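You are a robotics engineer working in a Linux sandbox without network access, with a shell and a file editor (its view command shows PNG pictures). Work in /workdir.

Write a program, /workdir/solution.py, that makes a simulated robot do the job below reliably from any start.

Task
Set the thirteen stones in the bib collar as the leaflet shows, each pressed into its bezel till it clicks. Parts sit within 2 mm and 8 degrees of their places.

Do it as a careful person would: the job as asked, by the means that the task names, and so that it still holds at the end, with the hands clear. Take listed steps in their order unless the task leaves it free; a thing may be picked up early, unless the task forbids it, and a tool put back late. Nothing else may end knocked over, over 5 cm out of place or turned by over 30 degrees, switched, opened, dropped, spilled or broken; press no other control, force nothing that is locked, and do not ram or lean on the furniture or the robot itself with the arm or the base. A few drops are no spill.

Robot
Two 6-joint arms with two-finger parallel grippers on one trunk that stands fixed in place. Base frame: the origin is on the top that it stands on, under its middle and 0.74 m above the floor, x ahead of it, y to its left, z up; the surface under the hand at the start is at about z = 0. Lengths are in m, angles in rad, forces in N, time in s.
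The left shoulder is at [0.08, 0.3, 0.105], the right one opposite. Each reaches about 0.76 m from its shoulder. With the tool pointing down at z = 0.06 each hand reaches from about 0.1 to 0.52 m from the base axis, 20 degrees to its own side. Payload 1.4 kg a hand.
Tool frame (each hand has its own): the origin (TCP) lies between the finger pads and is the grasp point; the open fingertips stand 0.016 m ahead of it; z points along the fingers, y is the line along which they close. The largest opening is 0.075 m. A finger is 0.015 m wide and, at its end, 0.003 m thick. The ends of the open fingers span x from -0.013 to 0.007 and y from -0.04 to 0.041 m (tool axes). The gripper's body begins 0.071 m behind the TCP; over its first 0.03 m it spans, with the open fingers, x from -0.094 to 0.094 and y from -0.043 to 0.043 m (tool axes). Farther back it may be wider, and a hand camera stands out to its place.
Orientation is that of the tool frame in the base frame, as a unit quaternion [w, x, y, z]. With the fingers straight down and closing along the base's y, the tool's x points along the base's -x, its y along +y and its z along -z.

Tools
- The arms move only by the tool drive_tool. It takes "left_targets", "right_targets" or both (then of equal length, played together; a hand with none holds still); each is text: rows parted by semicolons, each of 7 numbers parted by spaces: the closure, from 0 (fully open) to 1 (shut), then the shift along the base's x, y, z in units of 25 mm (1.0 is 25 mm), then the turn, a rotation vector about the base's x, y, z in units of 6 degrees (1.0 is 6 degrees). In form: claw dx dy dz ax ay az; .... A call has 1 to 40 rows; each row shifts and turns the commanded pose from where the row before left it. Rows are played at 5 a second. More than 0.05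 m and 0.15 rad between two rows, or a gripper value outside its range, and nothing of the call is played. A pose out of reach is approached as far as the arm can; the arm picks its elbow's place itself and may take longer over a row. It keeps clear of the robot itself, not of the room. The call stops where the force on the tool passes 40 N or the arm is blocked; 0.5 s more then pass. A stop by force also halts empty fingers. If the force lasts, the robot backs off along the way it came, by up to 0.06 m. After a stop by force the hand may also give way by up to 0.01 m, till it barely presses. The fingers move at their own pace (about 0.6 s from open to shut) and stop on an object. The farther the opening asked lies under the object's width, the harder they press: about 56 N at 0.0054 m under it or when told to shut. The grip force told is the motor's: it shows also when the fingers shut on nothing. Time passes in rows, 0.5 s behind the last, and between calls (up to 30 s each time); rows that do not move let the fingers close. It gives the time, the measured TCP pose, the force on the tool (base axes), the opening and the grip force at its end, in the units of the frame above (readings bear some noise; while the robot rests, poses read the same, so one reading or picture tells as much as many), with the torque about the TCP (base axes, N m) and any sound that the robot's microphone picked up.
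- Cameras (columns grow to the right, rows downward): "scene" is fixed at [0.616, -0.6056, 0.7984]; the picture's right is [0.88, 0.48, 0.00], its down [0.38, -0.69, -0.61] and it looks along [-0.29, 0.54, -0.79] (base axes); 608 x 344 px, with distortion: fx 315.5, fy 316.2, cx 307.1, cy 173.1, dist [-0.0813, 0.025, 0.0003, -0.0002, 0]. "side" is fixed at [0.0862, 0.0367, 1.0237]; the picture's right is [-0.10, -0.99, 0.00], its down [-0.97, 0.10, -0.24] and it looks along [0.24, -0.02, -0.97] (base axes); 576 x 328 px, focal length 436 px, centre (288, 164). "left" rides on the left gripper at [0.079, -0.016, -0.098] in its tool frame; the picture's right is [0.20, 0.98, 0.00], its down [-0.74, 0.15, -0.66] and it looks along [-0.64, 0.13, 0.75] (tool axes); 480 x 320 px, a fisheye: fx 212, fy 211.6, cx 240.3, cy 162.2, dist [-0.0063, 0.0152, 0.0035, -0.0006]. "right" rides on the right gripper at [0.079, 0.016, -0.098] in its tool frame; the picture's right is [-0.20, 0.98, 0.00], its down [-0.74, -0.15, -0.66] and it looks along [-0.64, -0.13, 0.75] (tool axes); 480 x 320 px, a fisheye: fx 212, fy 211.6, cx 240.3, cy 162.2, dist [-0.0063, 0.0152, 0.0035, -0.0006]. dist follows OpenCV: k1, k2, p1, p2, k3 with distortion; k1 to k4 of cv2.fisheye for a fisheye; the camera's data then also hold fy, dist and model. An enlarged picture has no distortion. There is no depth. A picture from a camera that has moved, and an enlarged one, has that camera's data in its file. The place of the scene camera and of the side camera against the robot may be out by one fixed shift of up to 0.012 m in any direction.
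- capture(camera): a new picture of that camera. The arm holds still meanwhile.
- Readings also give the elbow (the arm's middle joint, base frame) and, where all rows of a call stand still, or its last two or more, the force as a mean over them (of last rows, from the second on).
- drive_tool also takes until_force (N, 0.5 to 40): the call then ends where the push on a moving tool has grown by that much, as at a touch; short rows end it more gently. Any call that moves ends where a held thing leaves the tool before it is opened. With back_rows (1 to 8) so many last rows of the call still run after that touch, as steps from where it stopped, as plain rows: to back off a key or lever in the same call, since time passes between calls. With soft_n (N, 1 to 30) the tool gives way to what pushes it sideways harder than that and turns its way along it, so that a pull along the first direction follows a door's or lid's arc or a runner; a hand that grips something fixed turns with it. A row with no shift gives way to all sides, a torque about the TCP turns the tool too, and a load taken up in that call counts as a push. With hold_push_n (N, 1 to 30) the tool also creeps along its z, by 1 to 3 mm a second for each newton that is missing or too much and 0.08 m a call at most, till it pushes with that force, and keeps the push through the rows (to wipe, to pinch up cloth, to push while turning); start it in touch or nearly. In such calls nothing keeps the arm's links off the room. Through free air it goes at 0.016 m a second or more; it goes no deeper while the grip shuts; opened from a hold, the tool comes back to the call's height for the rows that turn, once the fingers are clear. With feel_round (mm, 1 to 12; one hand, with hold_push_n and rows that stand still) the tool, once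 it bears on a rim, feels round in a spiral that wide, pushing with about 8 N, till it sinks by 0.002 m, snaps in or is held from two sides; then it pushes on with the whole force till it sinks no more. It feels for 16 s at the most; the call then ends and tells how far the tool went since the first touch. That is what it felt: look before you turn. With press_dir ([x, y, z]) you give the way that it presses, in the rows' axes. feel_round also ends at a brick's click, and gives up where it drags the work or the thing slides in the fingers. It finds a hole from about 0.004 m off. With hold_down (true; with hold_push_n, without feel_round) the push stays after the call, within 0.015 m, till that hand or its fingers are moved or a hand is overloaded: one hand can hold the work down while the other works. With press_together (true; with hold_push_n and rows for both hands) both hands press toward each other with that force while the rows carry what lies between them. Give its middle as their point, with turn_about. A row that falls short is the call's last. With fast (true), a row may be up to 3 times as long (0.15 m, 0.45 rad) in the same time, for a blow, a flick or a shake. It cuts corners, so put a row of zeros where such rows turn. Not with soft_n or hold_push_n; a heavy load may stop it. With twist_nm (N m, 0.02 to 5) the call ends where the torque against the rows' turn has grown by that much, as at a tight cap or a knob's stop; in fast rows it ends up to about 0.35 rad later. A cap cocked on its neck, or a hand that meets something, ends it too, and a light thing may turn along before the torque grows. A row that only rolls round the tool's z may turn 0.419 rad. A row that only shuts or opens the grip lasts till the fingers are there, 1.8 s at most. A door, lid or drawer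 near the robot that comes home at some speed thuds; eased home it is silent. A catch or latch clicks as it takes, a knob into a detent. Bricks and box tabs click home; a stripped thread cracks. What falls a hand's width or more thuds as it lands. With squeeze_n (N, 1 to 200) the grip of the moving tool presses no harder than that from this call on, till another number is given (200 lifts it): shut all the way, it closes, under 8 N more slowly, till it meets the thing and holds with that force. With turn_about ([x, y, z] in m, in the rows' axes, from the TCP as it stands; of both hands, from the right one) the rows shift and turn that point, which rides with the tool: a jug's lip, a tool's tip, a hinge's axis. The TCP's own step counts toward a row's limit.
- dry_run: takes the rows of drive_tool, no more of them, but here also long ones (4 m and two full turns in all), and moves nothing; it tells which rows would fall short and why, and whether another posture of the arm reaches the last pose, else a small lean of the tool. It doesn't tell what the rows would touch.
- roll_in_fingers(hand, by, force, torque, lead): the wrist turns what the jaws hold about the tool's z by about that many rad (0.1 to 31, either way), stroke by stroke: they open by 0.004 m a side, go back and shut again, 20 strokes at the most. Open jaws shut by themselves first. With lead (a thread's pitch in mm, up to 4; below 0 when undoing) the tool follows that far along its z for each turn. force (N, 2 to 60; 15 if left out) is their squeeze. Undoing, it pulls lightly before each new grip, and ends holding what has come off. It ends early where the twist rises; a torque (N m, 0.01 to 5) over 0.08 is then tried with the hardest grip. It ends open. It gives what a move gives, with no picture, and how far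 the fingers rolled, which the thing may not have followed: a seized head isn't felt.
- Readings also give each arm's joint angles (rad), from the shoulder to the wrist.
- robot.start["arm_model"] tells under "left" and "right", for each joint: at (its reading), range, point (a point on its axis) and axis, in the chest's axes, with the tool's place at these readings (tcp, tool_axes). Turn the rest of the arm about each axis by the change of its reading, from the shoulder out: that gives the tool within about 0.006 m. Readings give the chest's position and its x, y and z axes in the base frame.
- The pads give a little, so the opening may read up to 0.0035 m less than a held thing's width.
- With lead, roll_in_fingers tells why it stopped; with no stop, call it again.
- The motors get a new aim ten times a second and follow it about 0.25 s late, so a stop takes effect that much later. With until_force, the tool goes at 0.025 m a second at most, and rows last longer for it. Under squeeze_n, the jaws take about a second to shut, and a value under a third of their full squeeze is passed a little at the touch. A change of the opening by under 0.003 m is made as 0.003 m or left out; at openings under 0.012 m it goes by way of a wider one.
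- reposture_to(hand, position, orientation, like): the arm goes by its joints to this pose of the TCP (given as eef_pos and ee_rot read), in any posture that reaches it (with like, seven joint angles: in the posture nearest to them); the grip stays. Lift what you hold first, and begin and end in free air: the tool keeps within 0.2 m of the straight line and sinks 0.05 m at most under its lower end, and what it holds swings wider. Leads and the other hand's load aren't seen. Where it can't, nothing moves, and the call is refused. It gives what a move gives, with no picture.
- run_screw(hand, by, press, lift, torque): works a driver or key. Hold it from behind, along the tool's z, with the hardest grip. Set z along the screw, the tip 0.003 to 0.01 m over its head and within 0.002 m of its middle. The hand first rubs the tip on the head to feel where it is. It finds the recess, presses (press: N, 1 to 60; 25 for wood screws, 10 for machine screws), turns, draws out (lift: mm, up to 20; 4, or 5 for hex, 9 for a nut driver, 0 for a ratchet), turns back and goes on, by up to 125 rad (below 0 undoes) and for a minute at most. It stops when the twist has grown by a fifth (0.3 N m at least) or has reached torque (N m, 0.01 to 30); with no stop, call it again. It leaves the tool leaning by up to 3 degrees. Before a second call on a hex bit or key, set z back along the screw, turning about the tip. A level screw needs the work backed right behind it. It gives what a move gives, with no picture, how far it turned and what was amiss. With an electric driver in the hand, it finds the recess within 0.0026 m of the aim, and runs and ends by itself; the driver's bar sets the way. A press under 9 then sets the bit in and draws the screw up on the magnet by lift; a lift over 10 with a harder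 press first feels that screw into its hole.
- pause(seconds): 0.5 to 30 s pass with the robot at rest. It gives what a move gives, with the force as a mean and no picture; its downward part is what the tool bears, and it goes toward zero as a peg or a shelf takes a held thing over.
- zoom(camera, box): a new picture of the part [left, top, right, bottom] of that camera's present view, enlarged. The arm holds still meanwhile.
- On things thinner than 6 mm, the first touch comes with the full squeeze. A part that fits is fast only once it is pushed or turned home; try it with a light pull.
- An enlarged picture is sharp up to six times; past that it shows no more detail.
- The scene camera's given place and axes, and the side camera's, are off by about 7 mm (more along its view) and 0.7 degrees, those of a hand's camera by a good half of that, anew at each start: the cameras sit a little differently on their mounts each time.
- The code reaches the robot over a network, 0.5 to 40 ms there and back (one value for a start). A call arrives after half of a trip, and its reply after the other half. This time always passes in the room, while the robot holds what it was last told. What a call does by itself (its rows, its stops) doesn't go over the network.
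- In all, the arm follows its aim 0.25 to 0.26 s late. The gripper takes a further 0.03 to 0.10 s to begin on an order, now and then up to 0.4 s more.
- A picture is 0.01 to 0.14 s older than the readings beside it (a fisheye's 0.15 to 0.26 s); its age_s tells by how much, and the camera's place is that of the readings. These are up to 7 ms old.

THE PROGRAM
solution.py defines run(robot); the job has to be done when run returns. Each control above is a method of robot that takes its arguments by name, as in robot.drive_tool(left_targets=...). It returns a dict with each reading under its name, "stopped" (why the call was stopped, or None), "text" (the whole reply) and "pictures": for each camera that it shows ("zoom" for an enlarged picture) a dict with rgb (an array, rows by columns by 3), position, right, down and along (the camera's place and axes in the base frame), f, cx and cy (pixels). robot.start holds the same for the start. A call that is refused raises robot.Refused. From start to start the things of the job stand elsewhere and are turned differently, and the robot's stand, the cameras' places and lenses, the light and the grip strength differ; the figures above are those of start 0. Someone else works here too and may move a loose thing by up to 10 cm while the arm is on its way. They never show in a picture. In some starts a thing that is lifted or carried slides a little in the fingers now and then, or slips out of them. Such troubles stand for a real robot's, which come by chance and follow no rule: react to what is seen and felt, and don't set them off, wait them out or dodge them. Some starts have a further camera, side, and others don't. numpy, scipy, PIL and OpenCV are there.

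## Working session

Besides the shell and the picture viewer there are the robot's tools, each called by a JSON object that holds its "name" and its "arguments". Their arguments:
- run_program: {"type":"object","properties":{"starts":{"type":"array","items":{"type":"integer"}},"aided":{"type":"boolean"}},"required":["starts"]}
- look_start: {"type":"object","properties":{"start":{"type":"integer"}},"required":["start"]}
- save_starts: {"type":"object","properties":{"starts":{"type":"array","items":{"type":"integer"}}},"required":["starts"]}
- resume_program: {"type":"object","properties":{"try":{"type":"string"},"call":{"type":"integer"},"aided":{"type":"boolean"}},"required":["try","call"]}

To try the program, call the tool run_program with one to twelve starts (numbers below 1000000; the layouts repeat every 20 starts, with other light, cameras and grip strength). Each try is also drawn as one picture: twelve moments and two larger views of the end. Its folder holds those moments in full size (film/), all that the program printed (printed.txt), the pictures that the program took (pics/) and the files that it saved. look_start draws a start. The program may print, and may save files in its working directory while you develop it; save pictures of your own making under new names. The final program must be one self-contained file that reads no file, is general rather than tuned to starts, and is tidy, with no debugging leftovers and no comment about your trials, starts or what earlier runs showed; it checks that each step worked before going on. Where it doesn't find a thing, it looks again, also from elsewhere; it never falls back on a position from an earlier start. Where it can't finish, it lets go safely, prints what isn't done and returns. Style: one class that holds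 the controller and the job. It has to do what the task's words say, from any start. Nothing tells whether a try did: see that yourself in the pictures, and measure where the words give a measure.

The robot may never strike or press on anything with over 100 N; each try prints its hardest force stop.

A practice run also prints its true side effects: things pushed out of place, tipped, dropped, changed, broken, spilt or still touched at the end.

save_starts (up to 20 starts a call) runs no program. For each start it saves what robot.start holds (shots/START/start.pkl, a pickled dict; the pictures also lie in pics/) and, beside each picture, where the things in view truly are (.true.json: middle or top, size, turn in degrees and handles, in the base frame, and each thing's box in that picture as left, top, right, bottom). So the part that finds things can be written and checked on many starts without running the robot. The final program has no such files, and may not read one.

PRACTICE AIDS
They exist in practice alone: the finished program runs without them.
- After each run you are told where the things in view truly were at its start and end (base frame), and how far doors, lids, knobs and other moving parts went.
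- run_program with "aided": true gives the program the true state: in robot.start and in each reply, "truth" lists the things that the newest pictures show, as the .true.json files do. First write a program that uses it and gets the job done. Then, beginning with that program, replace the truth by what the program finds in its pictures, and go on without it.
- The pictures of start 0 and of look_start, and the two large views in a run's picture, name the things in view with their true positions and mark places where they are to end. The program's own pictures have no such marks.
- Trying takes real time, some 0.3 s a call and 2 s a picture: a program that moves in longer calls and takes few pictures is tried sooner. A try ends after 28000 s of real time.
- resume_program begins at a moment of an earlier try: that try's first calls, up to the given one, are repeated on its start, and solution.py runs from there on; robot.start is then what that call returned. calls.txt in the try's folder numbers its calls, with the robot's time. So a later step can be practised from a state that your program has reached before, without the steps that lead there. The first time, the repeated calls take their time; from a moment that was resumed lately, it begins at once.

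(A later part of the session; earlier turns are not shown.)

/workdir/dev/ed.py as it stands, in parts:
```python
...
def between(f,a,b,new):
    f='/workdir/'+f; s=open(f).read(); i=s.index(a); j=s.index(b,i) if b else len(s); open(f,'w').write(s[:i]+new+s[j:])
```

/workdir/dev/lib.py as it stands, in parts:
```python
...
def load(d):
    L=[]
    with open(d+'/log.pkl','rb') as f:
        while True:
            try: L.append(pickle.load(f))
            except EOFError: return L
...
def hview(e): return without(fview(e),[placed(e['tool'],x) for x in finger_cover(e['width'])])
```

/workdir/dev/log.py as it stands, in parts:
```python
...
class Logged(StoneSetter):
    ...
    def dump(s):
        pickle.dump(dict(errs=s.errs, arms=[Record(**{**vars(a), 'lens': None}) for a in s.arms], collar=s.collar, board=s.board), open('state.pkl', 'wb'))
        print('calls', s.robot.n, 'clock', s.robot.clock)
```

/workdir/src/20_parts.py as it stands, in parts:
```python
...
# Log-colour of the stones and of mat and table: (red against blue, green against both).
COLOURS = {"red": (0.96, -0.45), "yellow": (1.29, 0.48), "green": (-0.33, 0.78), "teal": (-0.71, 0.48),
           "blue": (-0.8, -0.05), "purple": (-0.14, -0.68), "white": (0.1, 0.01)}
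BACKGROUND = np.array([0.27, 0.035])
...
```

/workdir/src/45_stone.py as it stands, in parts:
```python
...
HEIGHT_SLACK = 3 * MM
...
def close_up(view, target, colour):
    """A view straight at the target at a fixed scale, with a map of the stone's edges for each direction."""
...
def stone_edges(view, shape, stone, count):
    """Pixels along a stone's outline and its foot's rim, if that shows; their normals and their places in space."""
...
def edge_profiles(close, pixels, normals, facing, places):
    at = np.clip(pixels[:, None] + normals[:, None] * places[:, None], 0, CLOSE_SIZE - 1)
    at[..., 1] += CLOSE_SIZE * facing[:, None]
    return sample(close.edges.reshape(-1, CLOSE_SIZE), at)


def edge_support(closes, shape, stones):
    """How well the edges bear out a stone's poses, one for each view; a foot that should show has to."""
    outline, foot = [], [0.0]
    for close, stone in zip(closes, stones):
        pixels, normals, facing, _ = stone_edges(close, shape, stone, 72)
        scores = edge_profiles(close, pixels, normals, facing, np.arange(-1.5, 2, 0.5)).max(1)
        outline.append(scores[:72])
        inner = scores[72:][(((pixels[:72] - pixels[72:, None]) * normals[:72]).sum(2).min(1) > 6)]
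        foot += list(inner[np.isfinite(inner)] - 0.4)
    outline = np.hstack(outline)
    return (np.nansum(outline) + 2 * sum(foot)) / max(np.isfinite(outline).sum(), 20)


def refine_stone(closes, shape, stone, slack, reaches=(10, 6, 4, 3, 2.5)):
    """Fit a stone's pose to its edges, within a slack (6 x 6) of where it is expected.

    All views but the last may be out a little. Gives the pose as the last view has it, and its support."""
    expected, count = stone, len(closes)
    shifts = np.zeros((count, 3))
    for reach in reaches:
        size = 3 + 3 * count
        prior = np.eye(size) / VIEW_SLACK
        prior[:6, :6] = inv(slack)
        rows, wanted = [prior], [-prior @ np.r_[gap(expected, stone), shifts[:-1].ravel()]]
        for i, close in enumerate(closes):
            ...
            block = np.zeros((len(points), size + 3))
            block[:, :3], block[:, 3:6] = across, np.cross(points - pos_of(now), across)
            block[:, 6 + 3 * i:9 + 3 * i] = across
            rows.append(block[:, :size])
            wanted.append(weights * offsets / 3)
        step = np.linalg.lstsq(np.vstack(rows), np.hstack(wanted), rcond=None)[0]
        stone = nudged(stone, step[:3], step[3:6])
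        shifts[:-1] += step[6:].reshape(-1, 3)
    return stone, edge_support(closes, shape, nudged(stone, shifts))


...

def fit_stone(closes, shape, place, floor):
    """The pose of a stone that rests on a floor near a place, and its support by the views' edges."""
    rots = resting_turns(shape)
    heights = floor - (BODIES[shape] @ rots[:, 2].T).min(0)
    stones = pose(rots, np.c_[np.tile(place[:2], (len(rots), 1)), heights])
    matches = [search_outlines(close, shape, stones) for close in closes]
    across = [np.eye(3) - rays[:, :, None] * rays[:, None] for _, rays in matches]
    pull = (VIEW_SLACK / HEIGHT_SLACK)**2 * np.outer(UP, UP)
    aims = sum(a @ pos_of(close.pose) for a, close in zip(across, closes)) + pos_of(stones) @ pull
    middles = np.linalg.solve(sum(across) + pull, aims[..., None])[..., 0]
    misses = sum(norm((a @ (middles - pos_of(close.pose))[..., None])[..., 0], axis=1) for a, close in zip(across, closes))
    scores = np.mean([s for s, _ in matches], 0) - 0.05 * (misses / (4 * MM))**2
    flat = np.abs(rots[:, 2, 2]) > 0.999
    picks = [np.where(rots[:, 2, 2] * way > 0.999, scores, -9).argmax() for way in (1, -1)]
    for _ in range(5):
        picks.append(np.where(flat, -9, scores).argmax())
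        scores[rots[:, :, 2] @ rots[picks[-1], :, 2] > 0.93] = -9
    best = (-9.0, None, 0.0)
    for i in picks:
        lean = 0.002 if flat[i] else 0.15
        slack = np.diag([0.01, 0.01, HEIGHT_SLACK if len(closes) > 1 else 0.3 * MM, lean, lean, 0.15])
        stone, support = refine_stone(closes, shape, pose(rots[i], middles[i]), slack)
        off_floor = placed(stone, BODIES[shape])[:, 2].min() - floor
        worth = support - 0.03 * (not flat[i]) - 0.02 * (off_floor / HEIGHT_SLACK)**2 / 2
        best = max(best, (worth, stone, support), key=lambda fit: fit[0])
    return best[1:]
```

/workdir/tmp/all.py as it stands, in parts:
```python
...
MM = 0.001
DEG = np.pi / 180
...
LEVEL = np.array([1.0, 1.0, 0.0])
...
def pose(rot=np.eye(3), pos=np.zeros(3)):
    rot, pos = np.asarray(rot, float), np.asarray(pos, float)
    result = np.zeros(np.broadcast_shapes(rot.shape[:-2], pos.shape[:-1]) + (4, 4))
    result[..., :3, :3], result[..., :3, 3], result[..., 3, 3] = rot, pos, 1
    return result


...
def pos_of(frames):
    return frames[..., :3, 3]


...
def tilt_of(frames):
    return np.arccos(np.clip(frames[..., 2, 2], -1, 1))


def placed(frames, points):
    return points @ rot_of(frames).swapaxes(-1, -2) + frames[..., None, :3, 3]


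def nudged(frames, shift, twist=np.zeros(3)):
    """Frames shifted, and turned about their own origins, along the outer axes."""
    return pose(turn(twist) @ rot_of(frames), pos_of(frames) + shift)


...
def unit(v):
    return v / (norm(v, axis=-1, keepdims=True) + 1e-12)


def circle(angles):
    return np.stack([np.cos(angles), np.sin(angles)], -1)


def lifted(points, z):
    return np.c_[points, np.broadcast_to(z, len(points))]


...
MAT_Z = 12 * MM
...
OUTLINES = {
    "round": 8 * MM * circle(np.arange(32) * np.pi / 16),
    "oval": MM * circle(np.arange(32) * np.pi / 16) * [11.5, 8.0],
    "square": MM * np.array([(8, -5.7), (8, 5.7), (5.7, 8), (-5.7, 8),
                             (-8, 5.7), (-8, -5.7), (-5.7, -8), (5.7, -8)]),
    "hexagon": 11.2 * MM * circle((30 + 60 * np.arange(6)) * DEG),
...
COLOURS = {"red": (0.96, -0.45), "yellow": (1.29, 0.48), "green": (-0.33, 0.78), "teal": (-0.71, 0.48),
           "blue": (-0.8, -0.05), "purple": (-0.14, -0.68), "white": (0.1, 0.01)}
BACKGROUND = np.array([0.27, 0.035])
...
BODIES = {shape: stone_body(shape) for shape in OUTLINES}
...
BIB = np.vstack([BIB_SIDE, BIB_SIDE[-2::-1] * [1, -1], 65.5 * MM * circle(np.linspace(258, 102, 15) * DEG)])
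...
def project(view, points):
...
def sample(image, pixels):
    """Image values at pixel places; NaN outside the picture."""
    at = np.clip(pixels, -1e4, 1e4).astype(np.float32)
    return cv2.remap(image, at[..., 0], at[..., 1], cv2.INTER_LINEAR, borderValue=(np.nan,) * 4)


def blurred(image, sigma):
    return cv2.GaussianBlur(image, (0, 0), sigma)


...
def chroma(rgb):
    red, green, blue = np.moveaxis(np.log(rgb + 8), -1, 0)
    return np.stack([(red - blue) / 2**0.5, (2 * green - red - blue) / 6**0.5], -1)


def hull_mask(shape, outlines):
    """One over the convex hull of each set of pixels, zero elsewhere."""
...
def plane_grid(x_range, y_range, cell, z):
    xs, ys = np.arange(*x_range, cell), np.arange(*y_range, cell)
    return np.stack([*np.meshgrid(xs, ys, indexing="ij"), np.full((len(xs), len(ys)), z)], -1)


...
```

View /workdir/tmp/m.png

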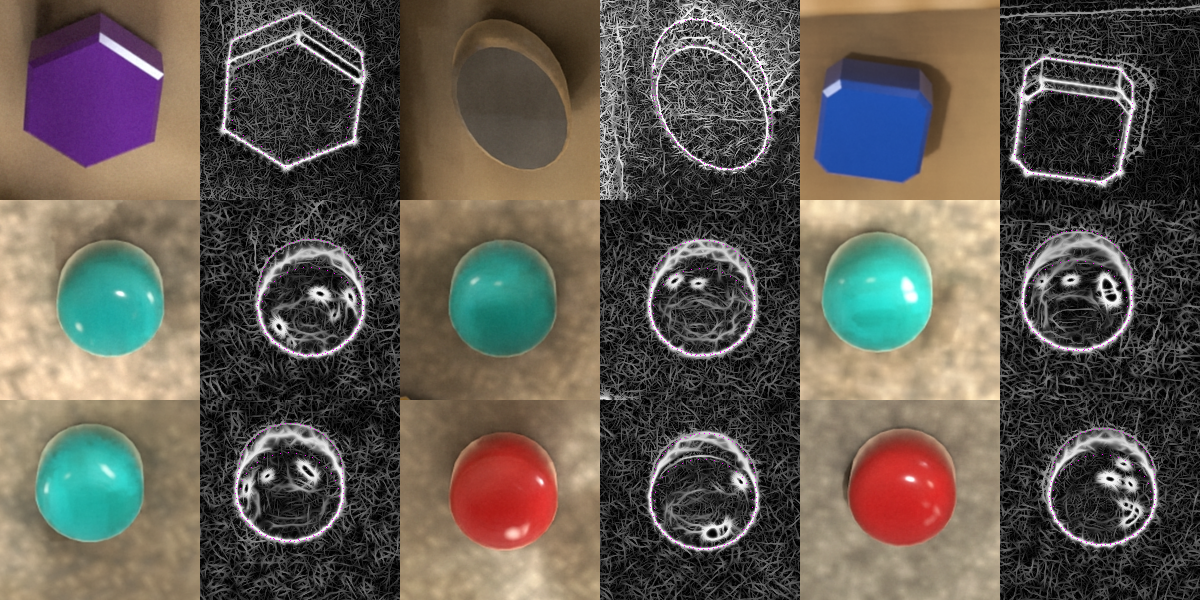

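```bash
cd /workdir && python3 - <<'E'
import sys; sys.path.insert(0,'dev'); from ed import *
between('src/45_stone.py','def edge_support','def refine_stone','''def foot_roughness(close, shape, stone):
    """How unevenly lit the place of a stone's flat foot is; None where that can't be seen."""
    inside = hull_mask(close.rgb.shape, [project(close, placed(stone, lifted(0.78 * OUTLINES[shape], -6 * MM)))]) > 0.5
    light = np.log(blurred(close.rgb.mean(2), 2) + 15)
    rows, columns = np.nonzero(inside & np.isfinite(light))
    if unit(pos_of(close.pose) - pos_of(stone)) @ stone[:3, 2] > -0.3 or len(rows) < 500:
        return None
    slope, values = np.c_[rows, columns, np.ones(len(rows))], light[rows, columns]
    return np.std(values - slope @ np.linalg.lstsq(slope, values, rcond=None)[0])


def edge_support(closes, shape, stones):
    """How well the edges in sight bear out a stone's poses, one for each view."""
    scores = []
    for close, stone in zip(closes, stones):
        pixels, normals, facing, _ = stone_edges(close, shape, stone, 72)
        scores.append(edge_profiles(close, pixels, normals, facing, np.arange(-1.5, 2, 0.5)).max(1)[:72])
    scores = np.hstack(scores)
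    return np.nansum(scores) / max(np.isfinite(scores).sum(), 20)


''')
sub('src/45_stone.py','return stone, edge_support(closes, shape, nudged(stone, shifts))','return nudged(stone, shifts), edge_support(closes, shape, nudged(stone, shifts))')
E
cat > tmp/s8.py <<'E'
exec(open('/workdir/dev/lib.py').read())
cv2.setNumThreads(1)
D=pickle.load(open('tmp/stones.pkl','rb')); part=int(sys.argv[1]); rng=np.random.default_rng(part)
R=list(zip(D[::2],D[1::2]))[part::2]; out=[]
_r=refine_stone; H=[]
def refine_stone(cl,sh,*a,**k):
    r=_r(cl,sh,*a,**k); H.append((np.degrees(tilt_of(r[0][-1])),r[1],[foot_roughness(c,sh,T) for c,T in zip(cl,r[0])],placed(r[0][-1],BODIES[sh])[:,2].min()-floor)); return r[0][-1],r[1]
for a,b in R:
    t=a['t']; sh=a['shape']; P=np.array(t['centre']); G=P+rng.normal(0,.003,3)*LEVEL; floor=MAT_Z*(t['foot_top_z'][0]>.008)
    cl=[close_up(hview(e),G,a['colour']) for e in (a,b)]; H.clear()
    T,s=fit_stone(cl,sh,G,floor)
    out.append((a['run'],a['tag'][:12],t['tilt'],list(H)))
pickle.dump(out,open(f'tmp/s8_{part}.pkl','wb'))
E
python3 tmp/s8.py 0 & python3 tmp/s8.py 1; wait; cat > tmp/s8e.py <<'E'
import pickle,numpy as np
np.set_printoptions(precision=3,suppress=True,linewidth=200)
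O=sum((pickle.load(open(f'tmp/s8_{p}.pkl','rb')) for p in (0,1)),[]); F=[]
for run,tag,tt,H in O:
    best=max(h[1] for h in H)
    for t,s,r,dz in H:
        r=[x for x in r if x is not None]
        if r and abs(t-tt)<8 and s>best-.1: print('true',run,tag,tt,np.array(r))
        elif r and abs(t-tt)>30 and s>best-.12: F+=[(round(x,3),run,tag,tt,round(t),round(s-best,2)) for x in r]
F.sort(); print(len(F)); 
for f in F[:14]: print(*f)
print(np.percentile([f[0] for f in F],[10,25,50]))
E
python3 tmp/s8e.py
```

```text
true 14 teal round s 90 [0.067 0.018]
true 16 purple hexag 180 [0.011 0.007]
true 2 blue square  180 [0.008 0.004]
true 2 white oval s 180 [0.037 0.013]
true 6 blue square  180 [0.006 0.007]
true 1 purple hexag 180 [0.007 0.02 ]
true 10 white oval s 180 [0.006 0.044]
true 11 teal round s 136 [0.007 0.037]
true 6 purple hexag 180 [0.008 0.021]
367
0.015 4 red round st 0 47 -0.09
0.026 14 blue square  0 180 -0.12
0.031 2 purple hexag 0 180 -0.1
0.031 6 teal round s 0 95 -0.07
0.032 4 teal round s 0 51 -0.07
0.033 14 yellow round 0 84 -0.05
0.036 10 teal round s 0 66 -0.07
0.036 14 teal round s 0 62 -0.08
0.036 2 red round st 0 95 -0.09
0.039 14 teal round s 0 98 -0.08
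0.043 1 yellow round 0 91 -0.1
0.043 14 teal round s 0 90 -0.12
0.046 1 yellow round 0 85 -0.05
0.046 4 teal round s 0 180 -0.07
[0.056 0.072 0.094]
```

```bash
cd /workdir && python3 - <<'E'
import sys; sys.path.insert(0,'dev'); from ed import *
sub('src/45_stone.py','Gives the pose as the last view has it, and its support."""','Gives the pose as each view has it, and its support."""')
sub('src/45_stone.py','return nudged(stone, shifts), edge_support(closes, shape, nudged(stone, shifts))','stones = nudged(stone, shifts)\n    return stones, edge_support(closes, shape, stones)')
sub('src/45_stone.py','''def fit_stone(closes, shape, place, floor):
    """The pose of a stone that rests on a floor near a place, and its support by the views' edges."""''','''def fit_stone(closes, shape, place, floor, may_lean):
    """How well a stone that rests on a floor near a place explains the views, and its pose."""''')
between('src/45_stone.py','    best = (-9.0, None, 0.0)',None,'''    fits = []
    for i in picks:
        lean = 0.002 if flat[i] else 0.15
        slack = np.diag([0.01, 0.01, HEIGHT_SLACK, lean, lean, 0.15])
        stones, worth = refine_stone(closes, shape, pose(rots[i], middles[i]), slack)
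        roughness = min(foot_roughness(close, shape, stone) for close, stone in zip(closes, stones))
        if np.isfinite(roughness):
            worth += 0.08 * np.clip(np.log2(0.022 / roughness), -1, 1)
        if not flat[i]:
            worth -= 0.03 if may_lean or tilt_of(stones[-1]) > 80 * DEG else 0.1
        worth -= 0.01 * ((placed(stones[-1], BODIES[shape])[:, 2].min() - floor) / HEIGHT_SLACK)**2
        fits.append((worth, stones[-1]))
    return max(fits, key=lambda fit: fit[0])


def spot_stones(view, middle, radius):
    """Colour, strength and place of small patches that differ in tint from all that lies round them."""
    cell, ring = 1.5 * MM, 13
    span = np.array([-1, 1]) * (radius + ring * cell)
    grid = plane_grid(middle[0] + span, middle[1] + span, cell, MAT_Z)
    plane = chroma(sample(blurred(view.rgb, 1.5), project(view, grid)))
    tint = np.pad(blurred(plane, 1.7), [(ring, ring), (ring, ring), (0, 0)], constant_values=np.nan)
    around = np.array([np.roll(tint, step, (0, 1)) for step in np.round(ring * circle(np.arange(12) * np.pi / 6)).astype(int)])
    lifts = np.nan_to_num(tint - around)[:, ring:-ring, ring:-ring]
    ways = unit(np.array(list(COLOURS.values())) - BACKGROUND)
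    strength = blurred(np.sort(lifts @ ways.T, axis=0)[1].max(-1), 1.0)
    spots = []
    for i, j in np.argwhere((strength > 0.03) & (strength == cv2.dilate(strength, np.ones((2 * ring + 1,) * 2, np.uint8)))):
        spots.append((np.median(lifts[:, i, j], axis=0), tint[i + ring, j + ring], strength[i, j], grid[i, j]))
    return spots
''')
sub('src/45_stone.py','''flat foot is; None where that can't be seen."""''','''flat foot is; infinite where that can't be seen."""''')
sub('src/45_stone.py','        return None\n    slope','        return np.inf\n    slope')
E
cat > tmp/t1.py <<'E'
exec(open('/workdir/dev/lib.py').read())
np.set_printoptions(precision=2)
out=[];miss=[]
for d in (1,2,4,6,10,11,14,16):
    for e in load('runs/014_start%d'%d):
        if e['tag']!='tile' or e['joints'][1]<-1: continue
        v=hview(e); S=[t for t in e['truth'] if 'stone' in t['name']]; got=set()
        for lift,tint,st,p in spot_stones(v,e['target'],.1):
            m=[t for t in S if norm(project(v,np.array(t['centre']))-project(v,p))<25]
            c=placed(inv(e['collar']),p[None])[0]; b=placed(inv(e['board']),p[None])[0]
            oncol=cv2.pointPolygonTest(np.float32(BIB*1e3),tuple(c[:2]*1e3),True)>-6
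            name=m[0]['name'].split()[0] if m else 'collar' if oncol else 'leaf' if b[0]>.155 else 'none'
            got|={id(t) for t in m}; out.append((name,lift,tint,st,d,b,m and m[0]['centre']))
        for t in S:
            if id(t) not in got and np.abs(np.array(t['centre'])-e['target'])[:2].max()<.085: miss.append((d,t['name'],t['centre'],project(v,np.array(t['centre']))))
pickle.dump(out,open('tmp/t1.pkl','wb'))
for m in miss: print('miss',*m)
for n in sorted({o[0] for o in out}):
    O=[o for o in out if o[0]==n]; st=np.array([o[3] for o in O]); li=np.array([o[1] for o in O]); ti=np.array([o[2] for o in O]); an=(np.degrees(np.arctan2(li[:,1],li[:,0]))+70)%360-70
    print(n,len(O),'st',np.percentile(st,[0,10,50,90,100]),'ang',np.percentile(an,[0,5,50,95,100]).round(),'mag',np.percentile(norm(li,axis=1),[0,50,100]),'abs',np.percentile(ti[:,0],[0,50,100]))
im=np.zeros((600,700,3),np.uint8); col=dict(red=(255,0,0),yellow=(220,200,0),green=(0,200,0),teal=(0,200,200),blue=(60,60,255),purple=(200,0,255),white=(255,255,255),none=(110,110,110),collar=(255,120,0),leaf=(0,80,0))
for o in out:
    if o[3]>.05: cv2.circle(im,(int(350+230*o[2][0]),int(300-230*o[2][1])),2,col[o[0]],-1)
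cv2.imwrite('tmp/m.png',im[...,::-1])
E
python3 tmp/t1.py
```

```text
miss 1 blue square stone [0.383, -0.346, 0.018] [342.94  50.84]
miss 2 white oval stone [0.18, 0.19, 0.018] [328.    32.19]
miss 4 white oval stone [0.129, 0.085, 0.018] [228.29  14.76]
miss 4 white oval stone [0.22, 0.155, 0.018] [240.28  60.48]
miss 6 blue square stone [0.363, -0.382, 0.006] [225.01  51.81]
miss 6 purple hexagon stone [0.191, -0.192, 0.006] [429.16 174.6 ]
miss 6 teal round stone [0.195, 0.151, 0.006] [ 51.16 202.55]
miss 10 purple hexagon stone [0.098, -0.072, 0.006] [333.16 210.69]
miss 10 teal round stone [0.364, 0.097, 0.018] [255.1   69.56]
miss 10 green drop stone [0.208, 0.164, 0.014] [ 39.62 232.78]
miss 11 blue square stone [0.363, -0.378, 0.006] [234.67  45.91]
miss 11 purple hexagon stone [0.207, -0.223, 0.011] [329.48  69.51]
miss 11 blue square stone [0.235, -0.175, 0.018] [143.27  67.92]
miss 11 white oval stone [0.23, 0.152, 0.018] [ 59.72 175.89]
miss 14 white oval stone [0.324, 0.226, 0.018] [359.01  69.85]
miss 16 blue square stone [0.196, -0.132, 0.006] [434.01 175.34]
miss 16 teal round stone [0.219, 0.062, 0.018] [ 48.18 193.22]
blue 16 st [0.2  0.48 1.02 1.2  1.24] ang [181. 182. 184. 188. 189.] mag [0.84 1.09 1.27] abs [-1.   -0.85 -0.64]
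collar 124 st [0.08 0.19 0.63 0.85 1.04] ang [ 17.  18.  20. 203. 213.] mag [0.25 0.89 1.15] abs [-0.22  0.74  0.91]
green 9 st [0.57 0.68 0.84 0.91 0.93] ang [128. 128. 129. 133. 133.] mag [0.79 0.89 1.02] abs [-0.43 -0.33 -0.19]
leaf 18 st [0.03 0.03 0.08 0.31 0.37] ang [  4.   5.  17. 151. 192.] mag [0.05 0.21 0.48] abs [-0.09  0.28  0.48]
none 113 st [0.03 0.03 0.05 0.09 0.65] ang [  1.   4.  12. 194. 246.] mag [0.04 0.12 0.71] abs [-0.08  0.41  0.55]
purple 9 st [0.26 0.59 0.73 0.84 0.84] ang [232. 232. 235. 242. 242.] mag [0.72 0.76 0.9 ] abs [-0.17 -0.12 -0.08]
red 19 st [0.09 0.61 0.81 0.86 0.87] ang [-41. -41. -35. -33. -32.] mag [0.35 0.84 0.93] abs [0.5  0.96 1.04]
teal 40 st [0.06 0.72 0.97 1.07 1.14] ang [154. 154. 155. 156. 158.] mag [0.33 1.01 1.18] abs [-0.82 -0.69  0.02]
white 16 st [0.13 0.15 0.19 0.25 0.29] ang [184. 184. 186. 191. 192.] mag [0.16 0.21 0.34] abs [-0.    0.02  0.06]
yellow 12 st [0.47 0.68 0.81 1.05 1.17] ang [20. 22. 24. 26. 28.] mag [0.74 0.85 1.25] abs [0.88 1.02 1.41]
```

View /workdir/tmp/m.png

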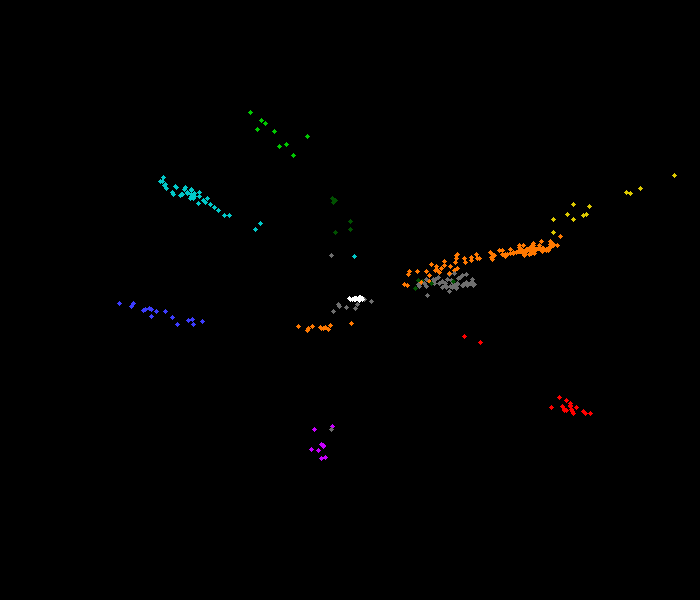

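```bash
cd /workdir && python3 - <<'E'
import sys; sys.path.insert(0,'dev'); from ed import *
between('src/45_stone.py','def spot_stones',None,'''def spot_stones(view, middle, radius):
    """Colour, place and score of patches of a stone's colour; they score over one if they stand out all round."""
    cell, ring = 1.5 * MM, 13
    span = np.array([-1, 1]) * (radius + ring * cell)
    grid = plane_grid(middle[0] + span, middle[1] + span, cell, MAT_Z)
    tint = blurred(chroma(sample(blurred(view.rgb, 1.5), project(view, grid))), 1.7)
    known = np.array(list(COLOURS.values()))
    lengths = norm(known - BACKGROUND, axis=1)
    likeness = np.nan_to_num(1 - norm(tint[..., None, :] - known, axis=-1) / np.maximum(lengths, 0.4), nan=-1)
    kinds = likeness.argmax(-1)
    steps = np.round(ring * circle(np.arange(12) * np.pi / 6)).astype(int)
    lifts = np.array([((tint - np.roll(tint, step, (0, 1))) * unit(known - BACKGROUND)[kinds]).sum(-1) for step in steps])
    contrast = np.where(np.isfinite(lifts).sum(0) > 7, np.sort(lifts, axis=0)[1] / lengths[kinds], 0)
    scores = (likeness.max(-1) > 0.55) * (likeness.max(-1) + contrast.clip(0, 1))
    scores = blurred(np.float32(scores), 1.0)
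    peaks = (scores > 0.55) & (scores == cv2.dilate(scores, np.ones((17, 17), np.uint8)))
    return [(list(COLOURS)[kinds[i, j]], grid[i, j], scores[i, j]) for i, j in np.argwhere(peaks[ring:-ring, ring:-ring]) + ring]
''')
sub('src/20_parts.py','''COLOURS = {"red": (0.96, -0.45), "yellow": (1.29, 0.48), "green": (-0.33, 0.78), "teal": (-0.71, 0.48),
           "blue": (-0.8, -0.05), "purple": (-0.14, -0.68), "white": (0.1, 0.01)}''','''COLOURS = {"red": (0.96, -0.45), "yellow": (1.15, 0.43), "green": (-0.33, 0.72), "teal": (-0.7, 0.45),
           "blue": (-0.82, -0.05), "purple": (-0.13, -0.66), "white": (0.04, 0.005)}''')
E
cat > tmp/t1.py <<'E'
exec(open('/workdir/dev/lib.py').read())
np.set_printoptions(precision=2)
out=[];miss=[]
for d in (1,2,4,6,10,11,14,16):
    for e in load('runs/014_start%d'%d):
        if e['tag']!='tile' or e['joints'][1]<-1: continue
        v=hview(e); S=[t for t in e['truth'] if 'stone' in t['name']]; got=set()
        for colour,p,st in spot_stones(v,e['target'],.11):
            m=[t for t in S if norm(project(v,np.array(t['centre']))-project(v,p))<25 and colour in t['name']]
            c=placed(inv(e['collar']),p[None])[0]; b=placed(inv(e['board']),p[None])[0]
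            oncol=cv2.pointPolygonTest(np.float32(BIB*1e3),tuple(c[:2]*1e3),True)>-6
            name=colour if m else colour+(' collar' if oncol else ' leaf' if b[0]>.155 else ' none')
            got|={id(t) for t in m if st>1.15}; out.append((name,st,d,b,p))
        for t in S:
            if id(t) not in got and np.abs(np.array(t['centre'])-e['target'])[:2].max()<.085: miss.append((d,t['name'],t['centre'],project(v,np.array(t['centre']))))
for m in miss: print('miss',*m)
for n in sorted({o[0] for o in out}):
    O=[o for o in out if o[0]==n]; print(n,len(O),'st',np.percentile([o[1] for o in O],[0,10,50,90,100]))
for o in out:
    if 'none' in o[0] and o[1]>1: print(*o)
E
python3 tmp/t1.py; (sed -i 's/r\[0\]\[-1\],r\[1\]$/r/; s/T,s=fit_stone(cl,sh,G,floor)/s,T=fit_stone(cl,sh,G,floor,floor==0 or t["tilt"]>0)/; s/out.append((a\[.run.\],a\[.tag.\]\[:12\],t\[.tilt.\],list(H)))/out.append((s,a["run"],a["tag"],t["tilt"],np.degrees(tilt_of(T))))/' tmp/s8.py; python3 tmp/s8.py 0 & python3 tmp/s8.py 1; wait; python3 -c "
import pickle
O=sorted(sum((pickle.load(open(f'tmp/s8_{p}.pkl','rb')) for p in (0,1)),[]))
for i,o in enumerate(O):
    if i<4 or abs(o[3]-o[4])>4: print('%.2f'%o[0],*o[1:4],round(o[4]))")
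```

```text
miss 1 blue square stone [0.383, -0.346, 0.018] [342.94  50.84]
miss 2 white oval stone [0.18, 0.19, 0.018] [328.    32.19]
miss 4 white oval stone [0.129, 0.085, 0.018] [228.29  14.76]
miss 4 white oval stone [0.22, 0.155, 0.018] [240.28  60.48]
miss 6 blue square stone [0.363, -0.382, 0.006] [225.01  51.81]
miss 10 purple hexagon stone [0.098, -0.072, 0.006] [333.16 210.69]
miss 11 blue square stone [0.363, -0.378, 0.006] [234.67  45.91]
miss 11 purple hexagon stone [0.207, -0.223, 0.011] [329.48  69.51]
blue 18 st [1.31 1.64 1.87 1.95 1.96]
green 13 st [1.23 1.63 1.79 1.89 1.91]
purple 12 st [0.87 1.05 1.87 1.95 1.96]
purple none 1 st [1.64 1.64 1.64 1.64 1.64]
red 22 st [0.66 1.43 1.91 1.93 1.94]
teal 46 st [0.92 1.76 1.89 1.92 1.94]
white 18 st [1.47 1.58 1.77 1.93 1.94]
white collar 200 st [0.56 0.68 0.86 1.13 1.63]
white leaf 44 st [0.66 0.75 0.94 1.16 1.32]
white none 756 st [0.55 0.58 0.66 0.9  1.52]
yellow 14 st [0.78 1.47 1.68 1.92 1.95]
yellow collar 59 st [0.72 1.   1.37 1.58 1.64]
white none 1.0763186 1 [ 0.01 -0.34  0.01] [ 0.38 -0.36  0.01]
white none 1.0624791 1 [ 0.03 -0.33  0.01] [ 0.4  -0.35  0.01]
white none 1.1048249 1 [-0.28  0.35  0.01] [0.09 0.33 0.01]
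white none 1.011604 2 [-0.28 -0.3   0.01] [ 0.03 -0.27  0.01]
white none 1.4274136 2 [-0.32  0.01  0.01] [-0.01  0.04  0.01]
white none 1.2419372 2 [-0.3  -0.02  0.01] [0.02 0.01 0.01]
white none 1.1802417 2 [-0.28  0.34  0.01] [0.03 0.37 0.01]
white none 1.5167034 4 [ 0.05 -0.08  0.01] [ 0.5  -0.13  0.01]
white none 1.0952032 4 [-0.22  0.38  0.01] [-0.01  0.    0.01]
white none 1.4537545 4 [0.06 0.32 0.01] [0.23 0.15 0.01]
white none 1.4053599 4 [-0.16  0.39  0.01] [0.02 0.05 0.01]
white none 1.0717007 4 [-0.18  0.37  0.01] [0.02 0.03 0.01]
white none 1.0905882 4 [-0.22  0.32  0.01] [ 0.03 -0.04  0.01]
white none 1.1230277 6 [ 0.01 -0.37  0.01] [ 0.37 -0.39  0.01]
white none 1.008803 6 [-0.28  0.28  0.01] [0.08 0.26 0.01]
purple none 1.639339 10 [-0.28 -0.05  0.01] [ 0.08 -0.07  0.01]
white none 1.0880275 10 [0.   0.01 0.01] [ 0.37 -0.01  0.01]
white none 1.0283661 10 [-0.32  0.41  0.01] [0.05 0.39 0.01]
white none 1.0073438 11 [-0.28 -0.24  0.01] [ 0.08 -0.26  0.01]
white none 1.0171607 11 [-0.28  0.35  0.01] [0.09 0.33 0.01]
white none 1.0351173 14 [-0.29 -0.32  0.01] [ 0.03 -0.39  0.01]
white none 1.1615814 14 [-0.32  0.06  0.01] [-0.01 -0.01  0.01]
white none 1.0925653 14 [-0.31  0.02  0.01] [ 0.01 -0.05  0.01]
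white none 1.2715551 14 [-0.3   0.07  0.01] [0.02 0.   0.01]
white none 1.1840324 14 [-0.29  0.45  0.01] [0.03 0.38 0.01]
white none 1.0227998 14 [-0.26  0.5   0.01] [0.05 0.43 0.01]
white none 1.2536654 16 [ 0.05 -0.08  0.01] [ 0.41 -0.2   0.01]
white none 1.3940475 16 [0.05 0.08 0.01] [ 0.41 -0.04  0.01]
white none 1.006598 16 [-0.31  0.38  0.01] [0.05 0.26 0.01]
white none 1.024745 16 [-0.29  0.35  0.01] [0.08 0.23 0.01]
0.24 4 red round stone 0 24
0.67 4 green drop stone 0 0
0.68 4 teal round stone 0 0
0.69 10 teal round stone 0 0
0.70 4 teal round stone 0 180
```

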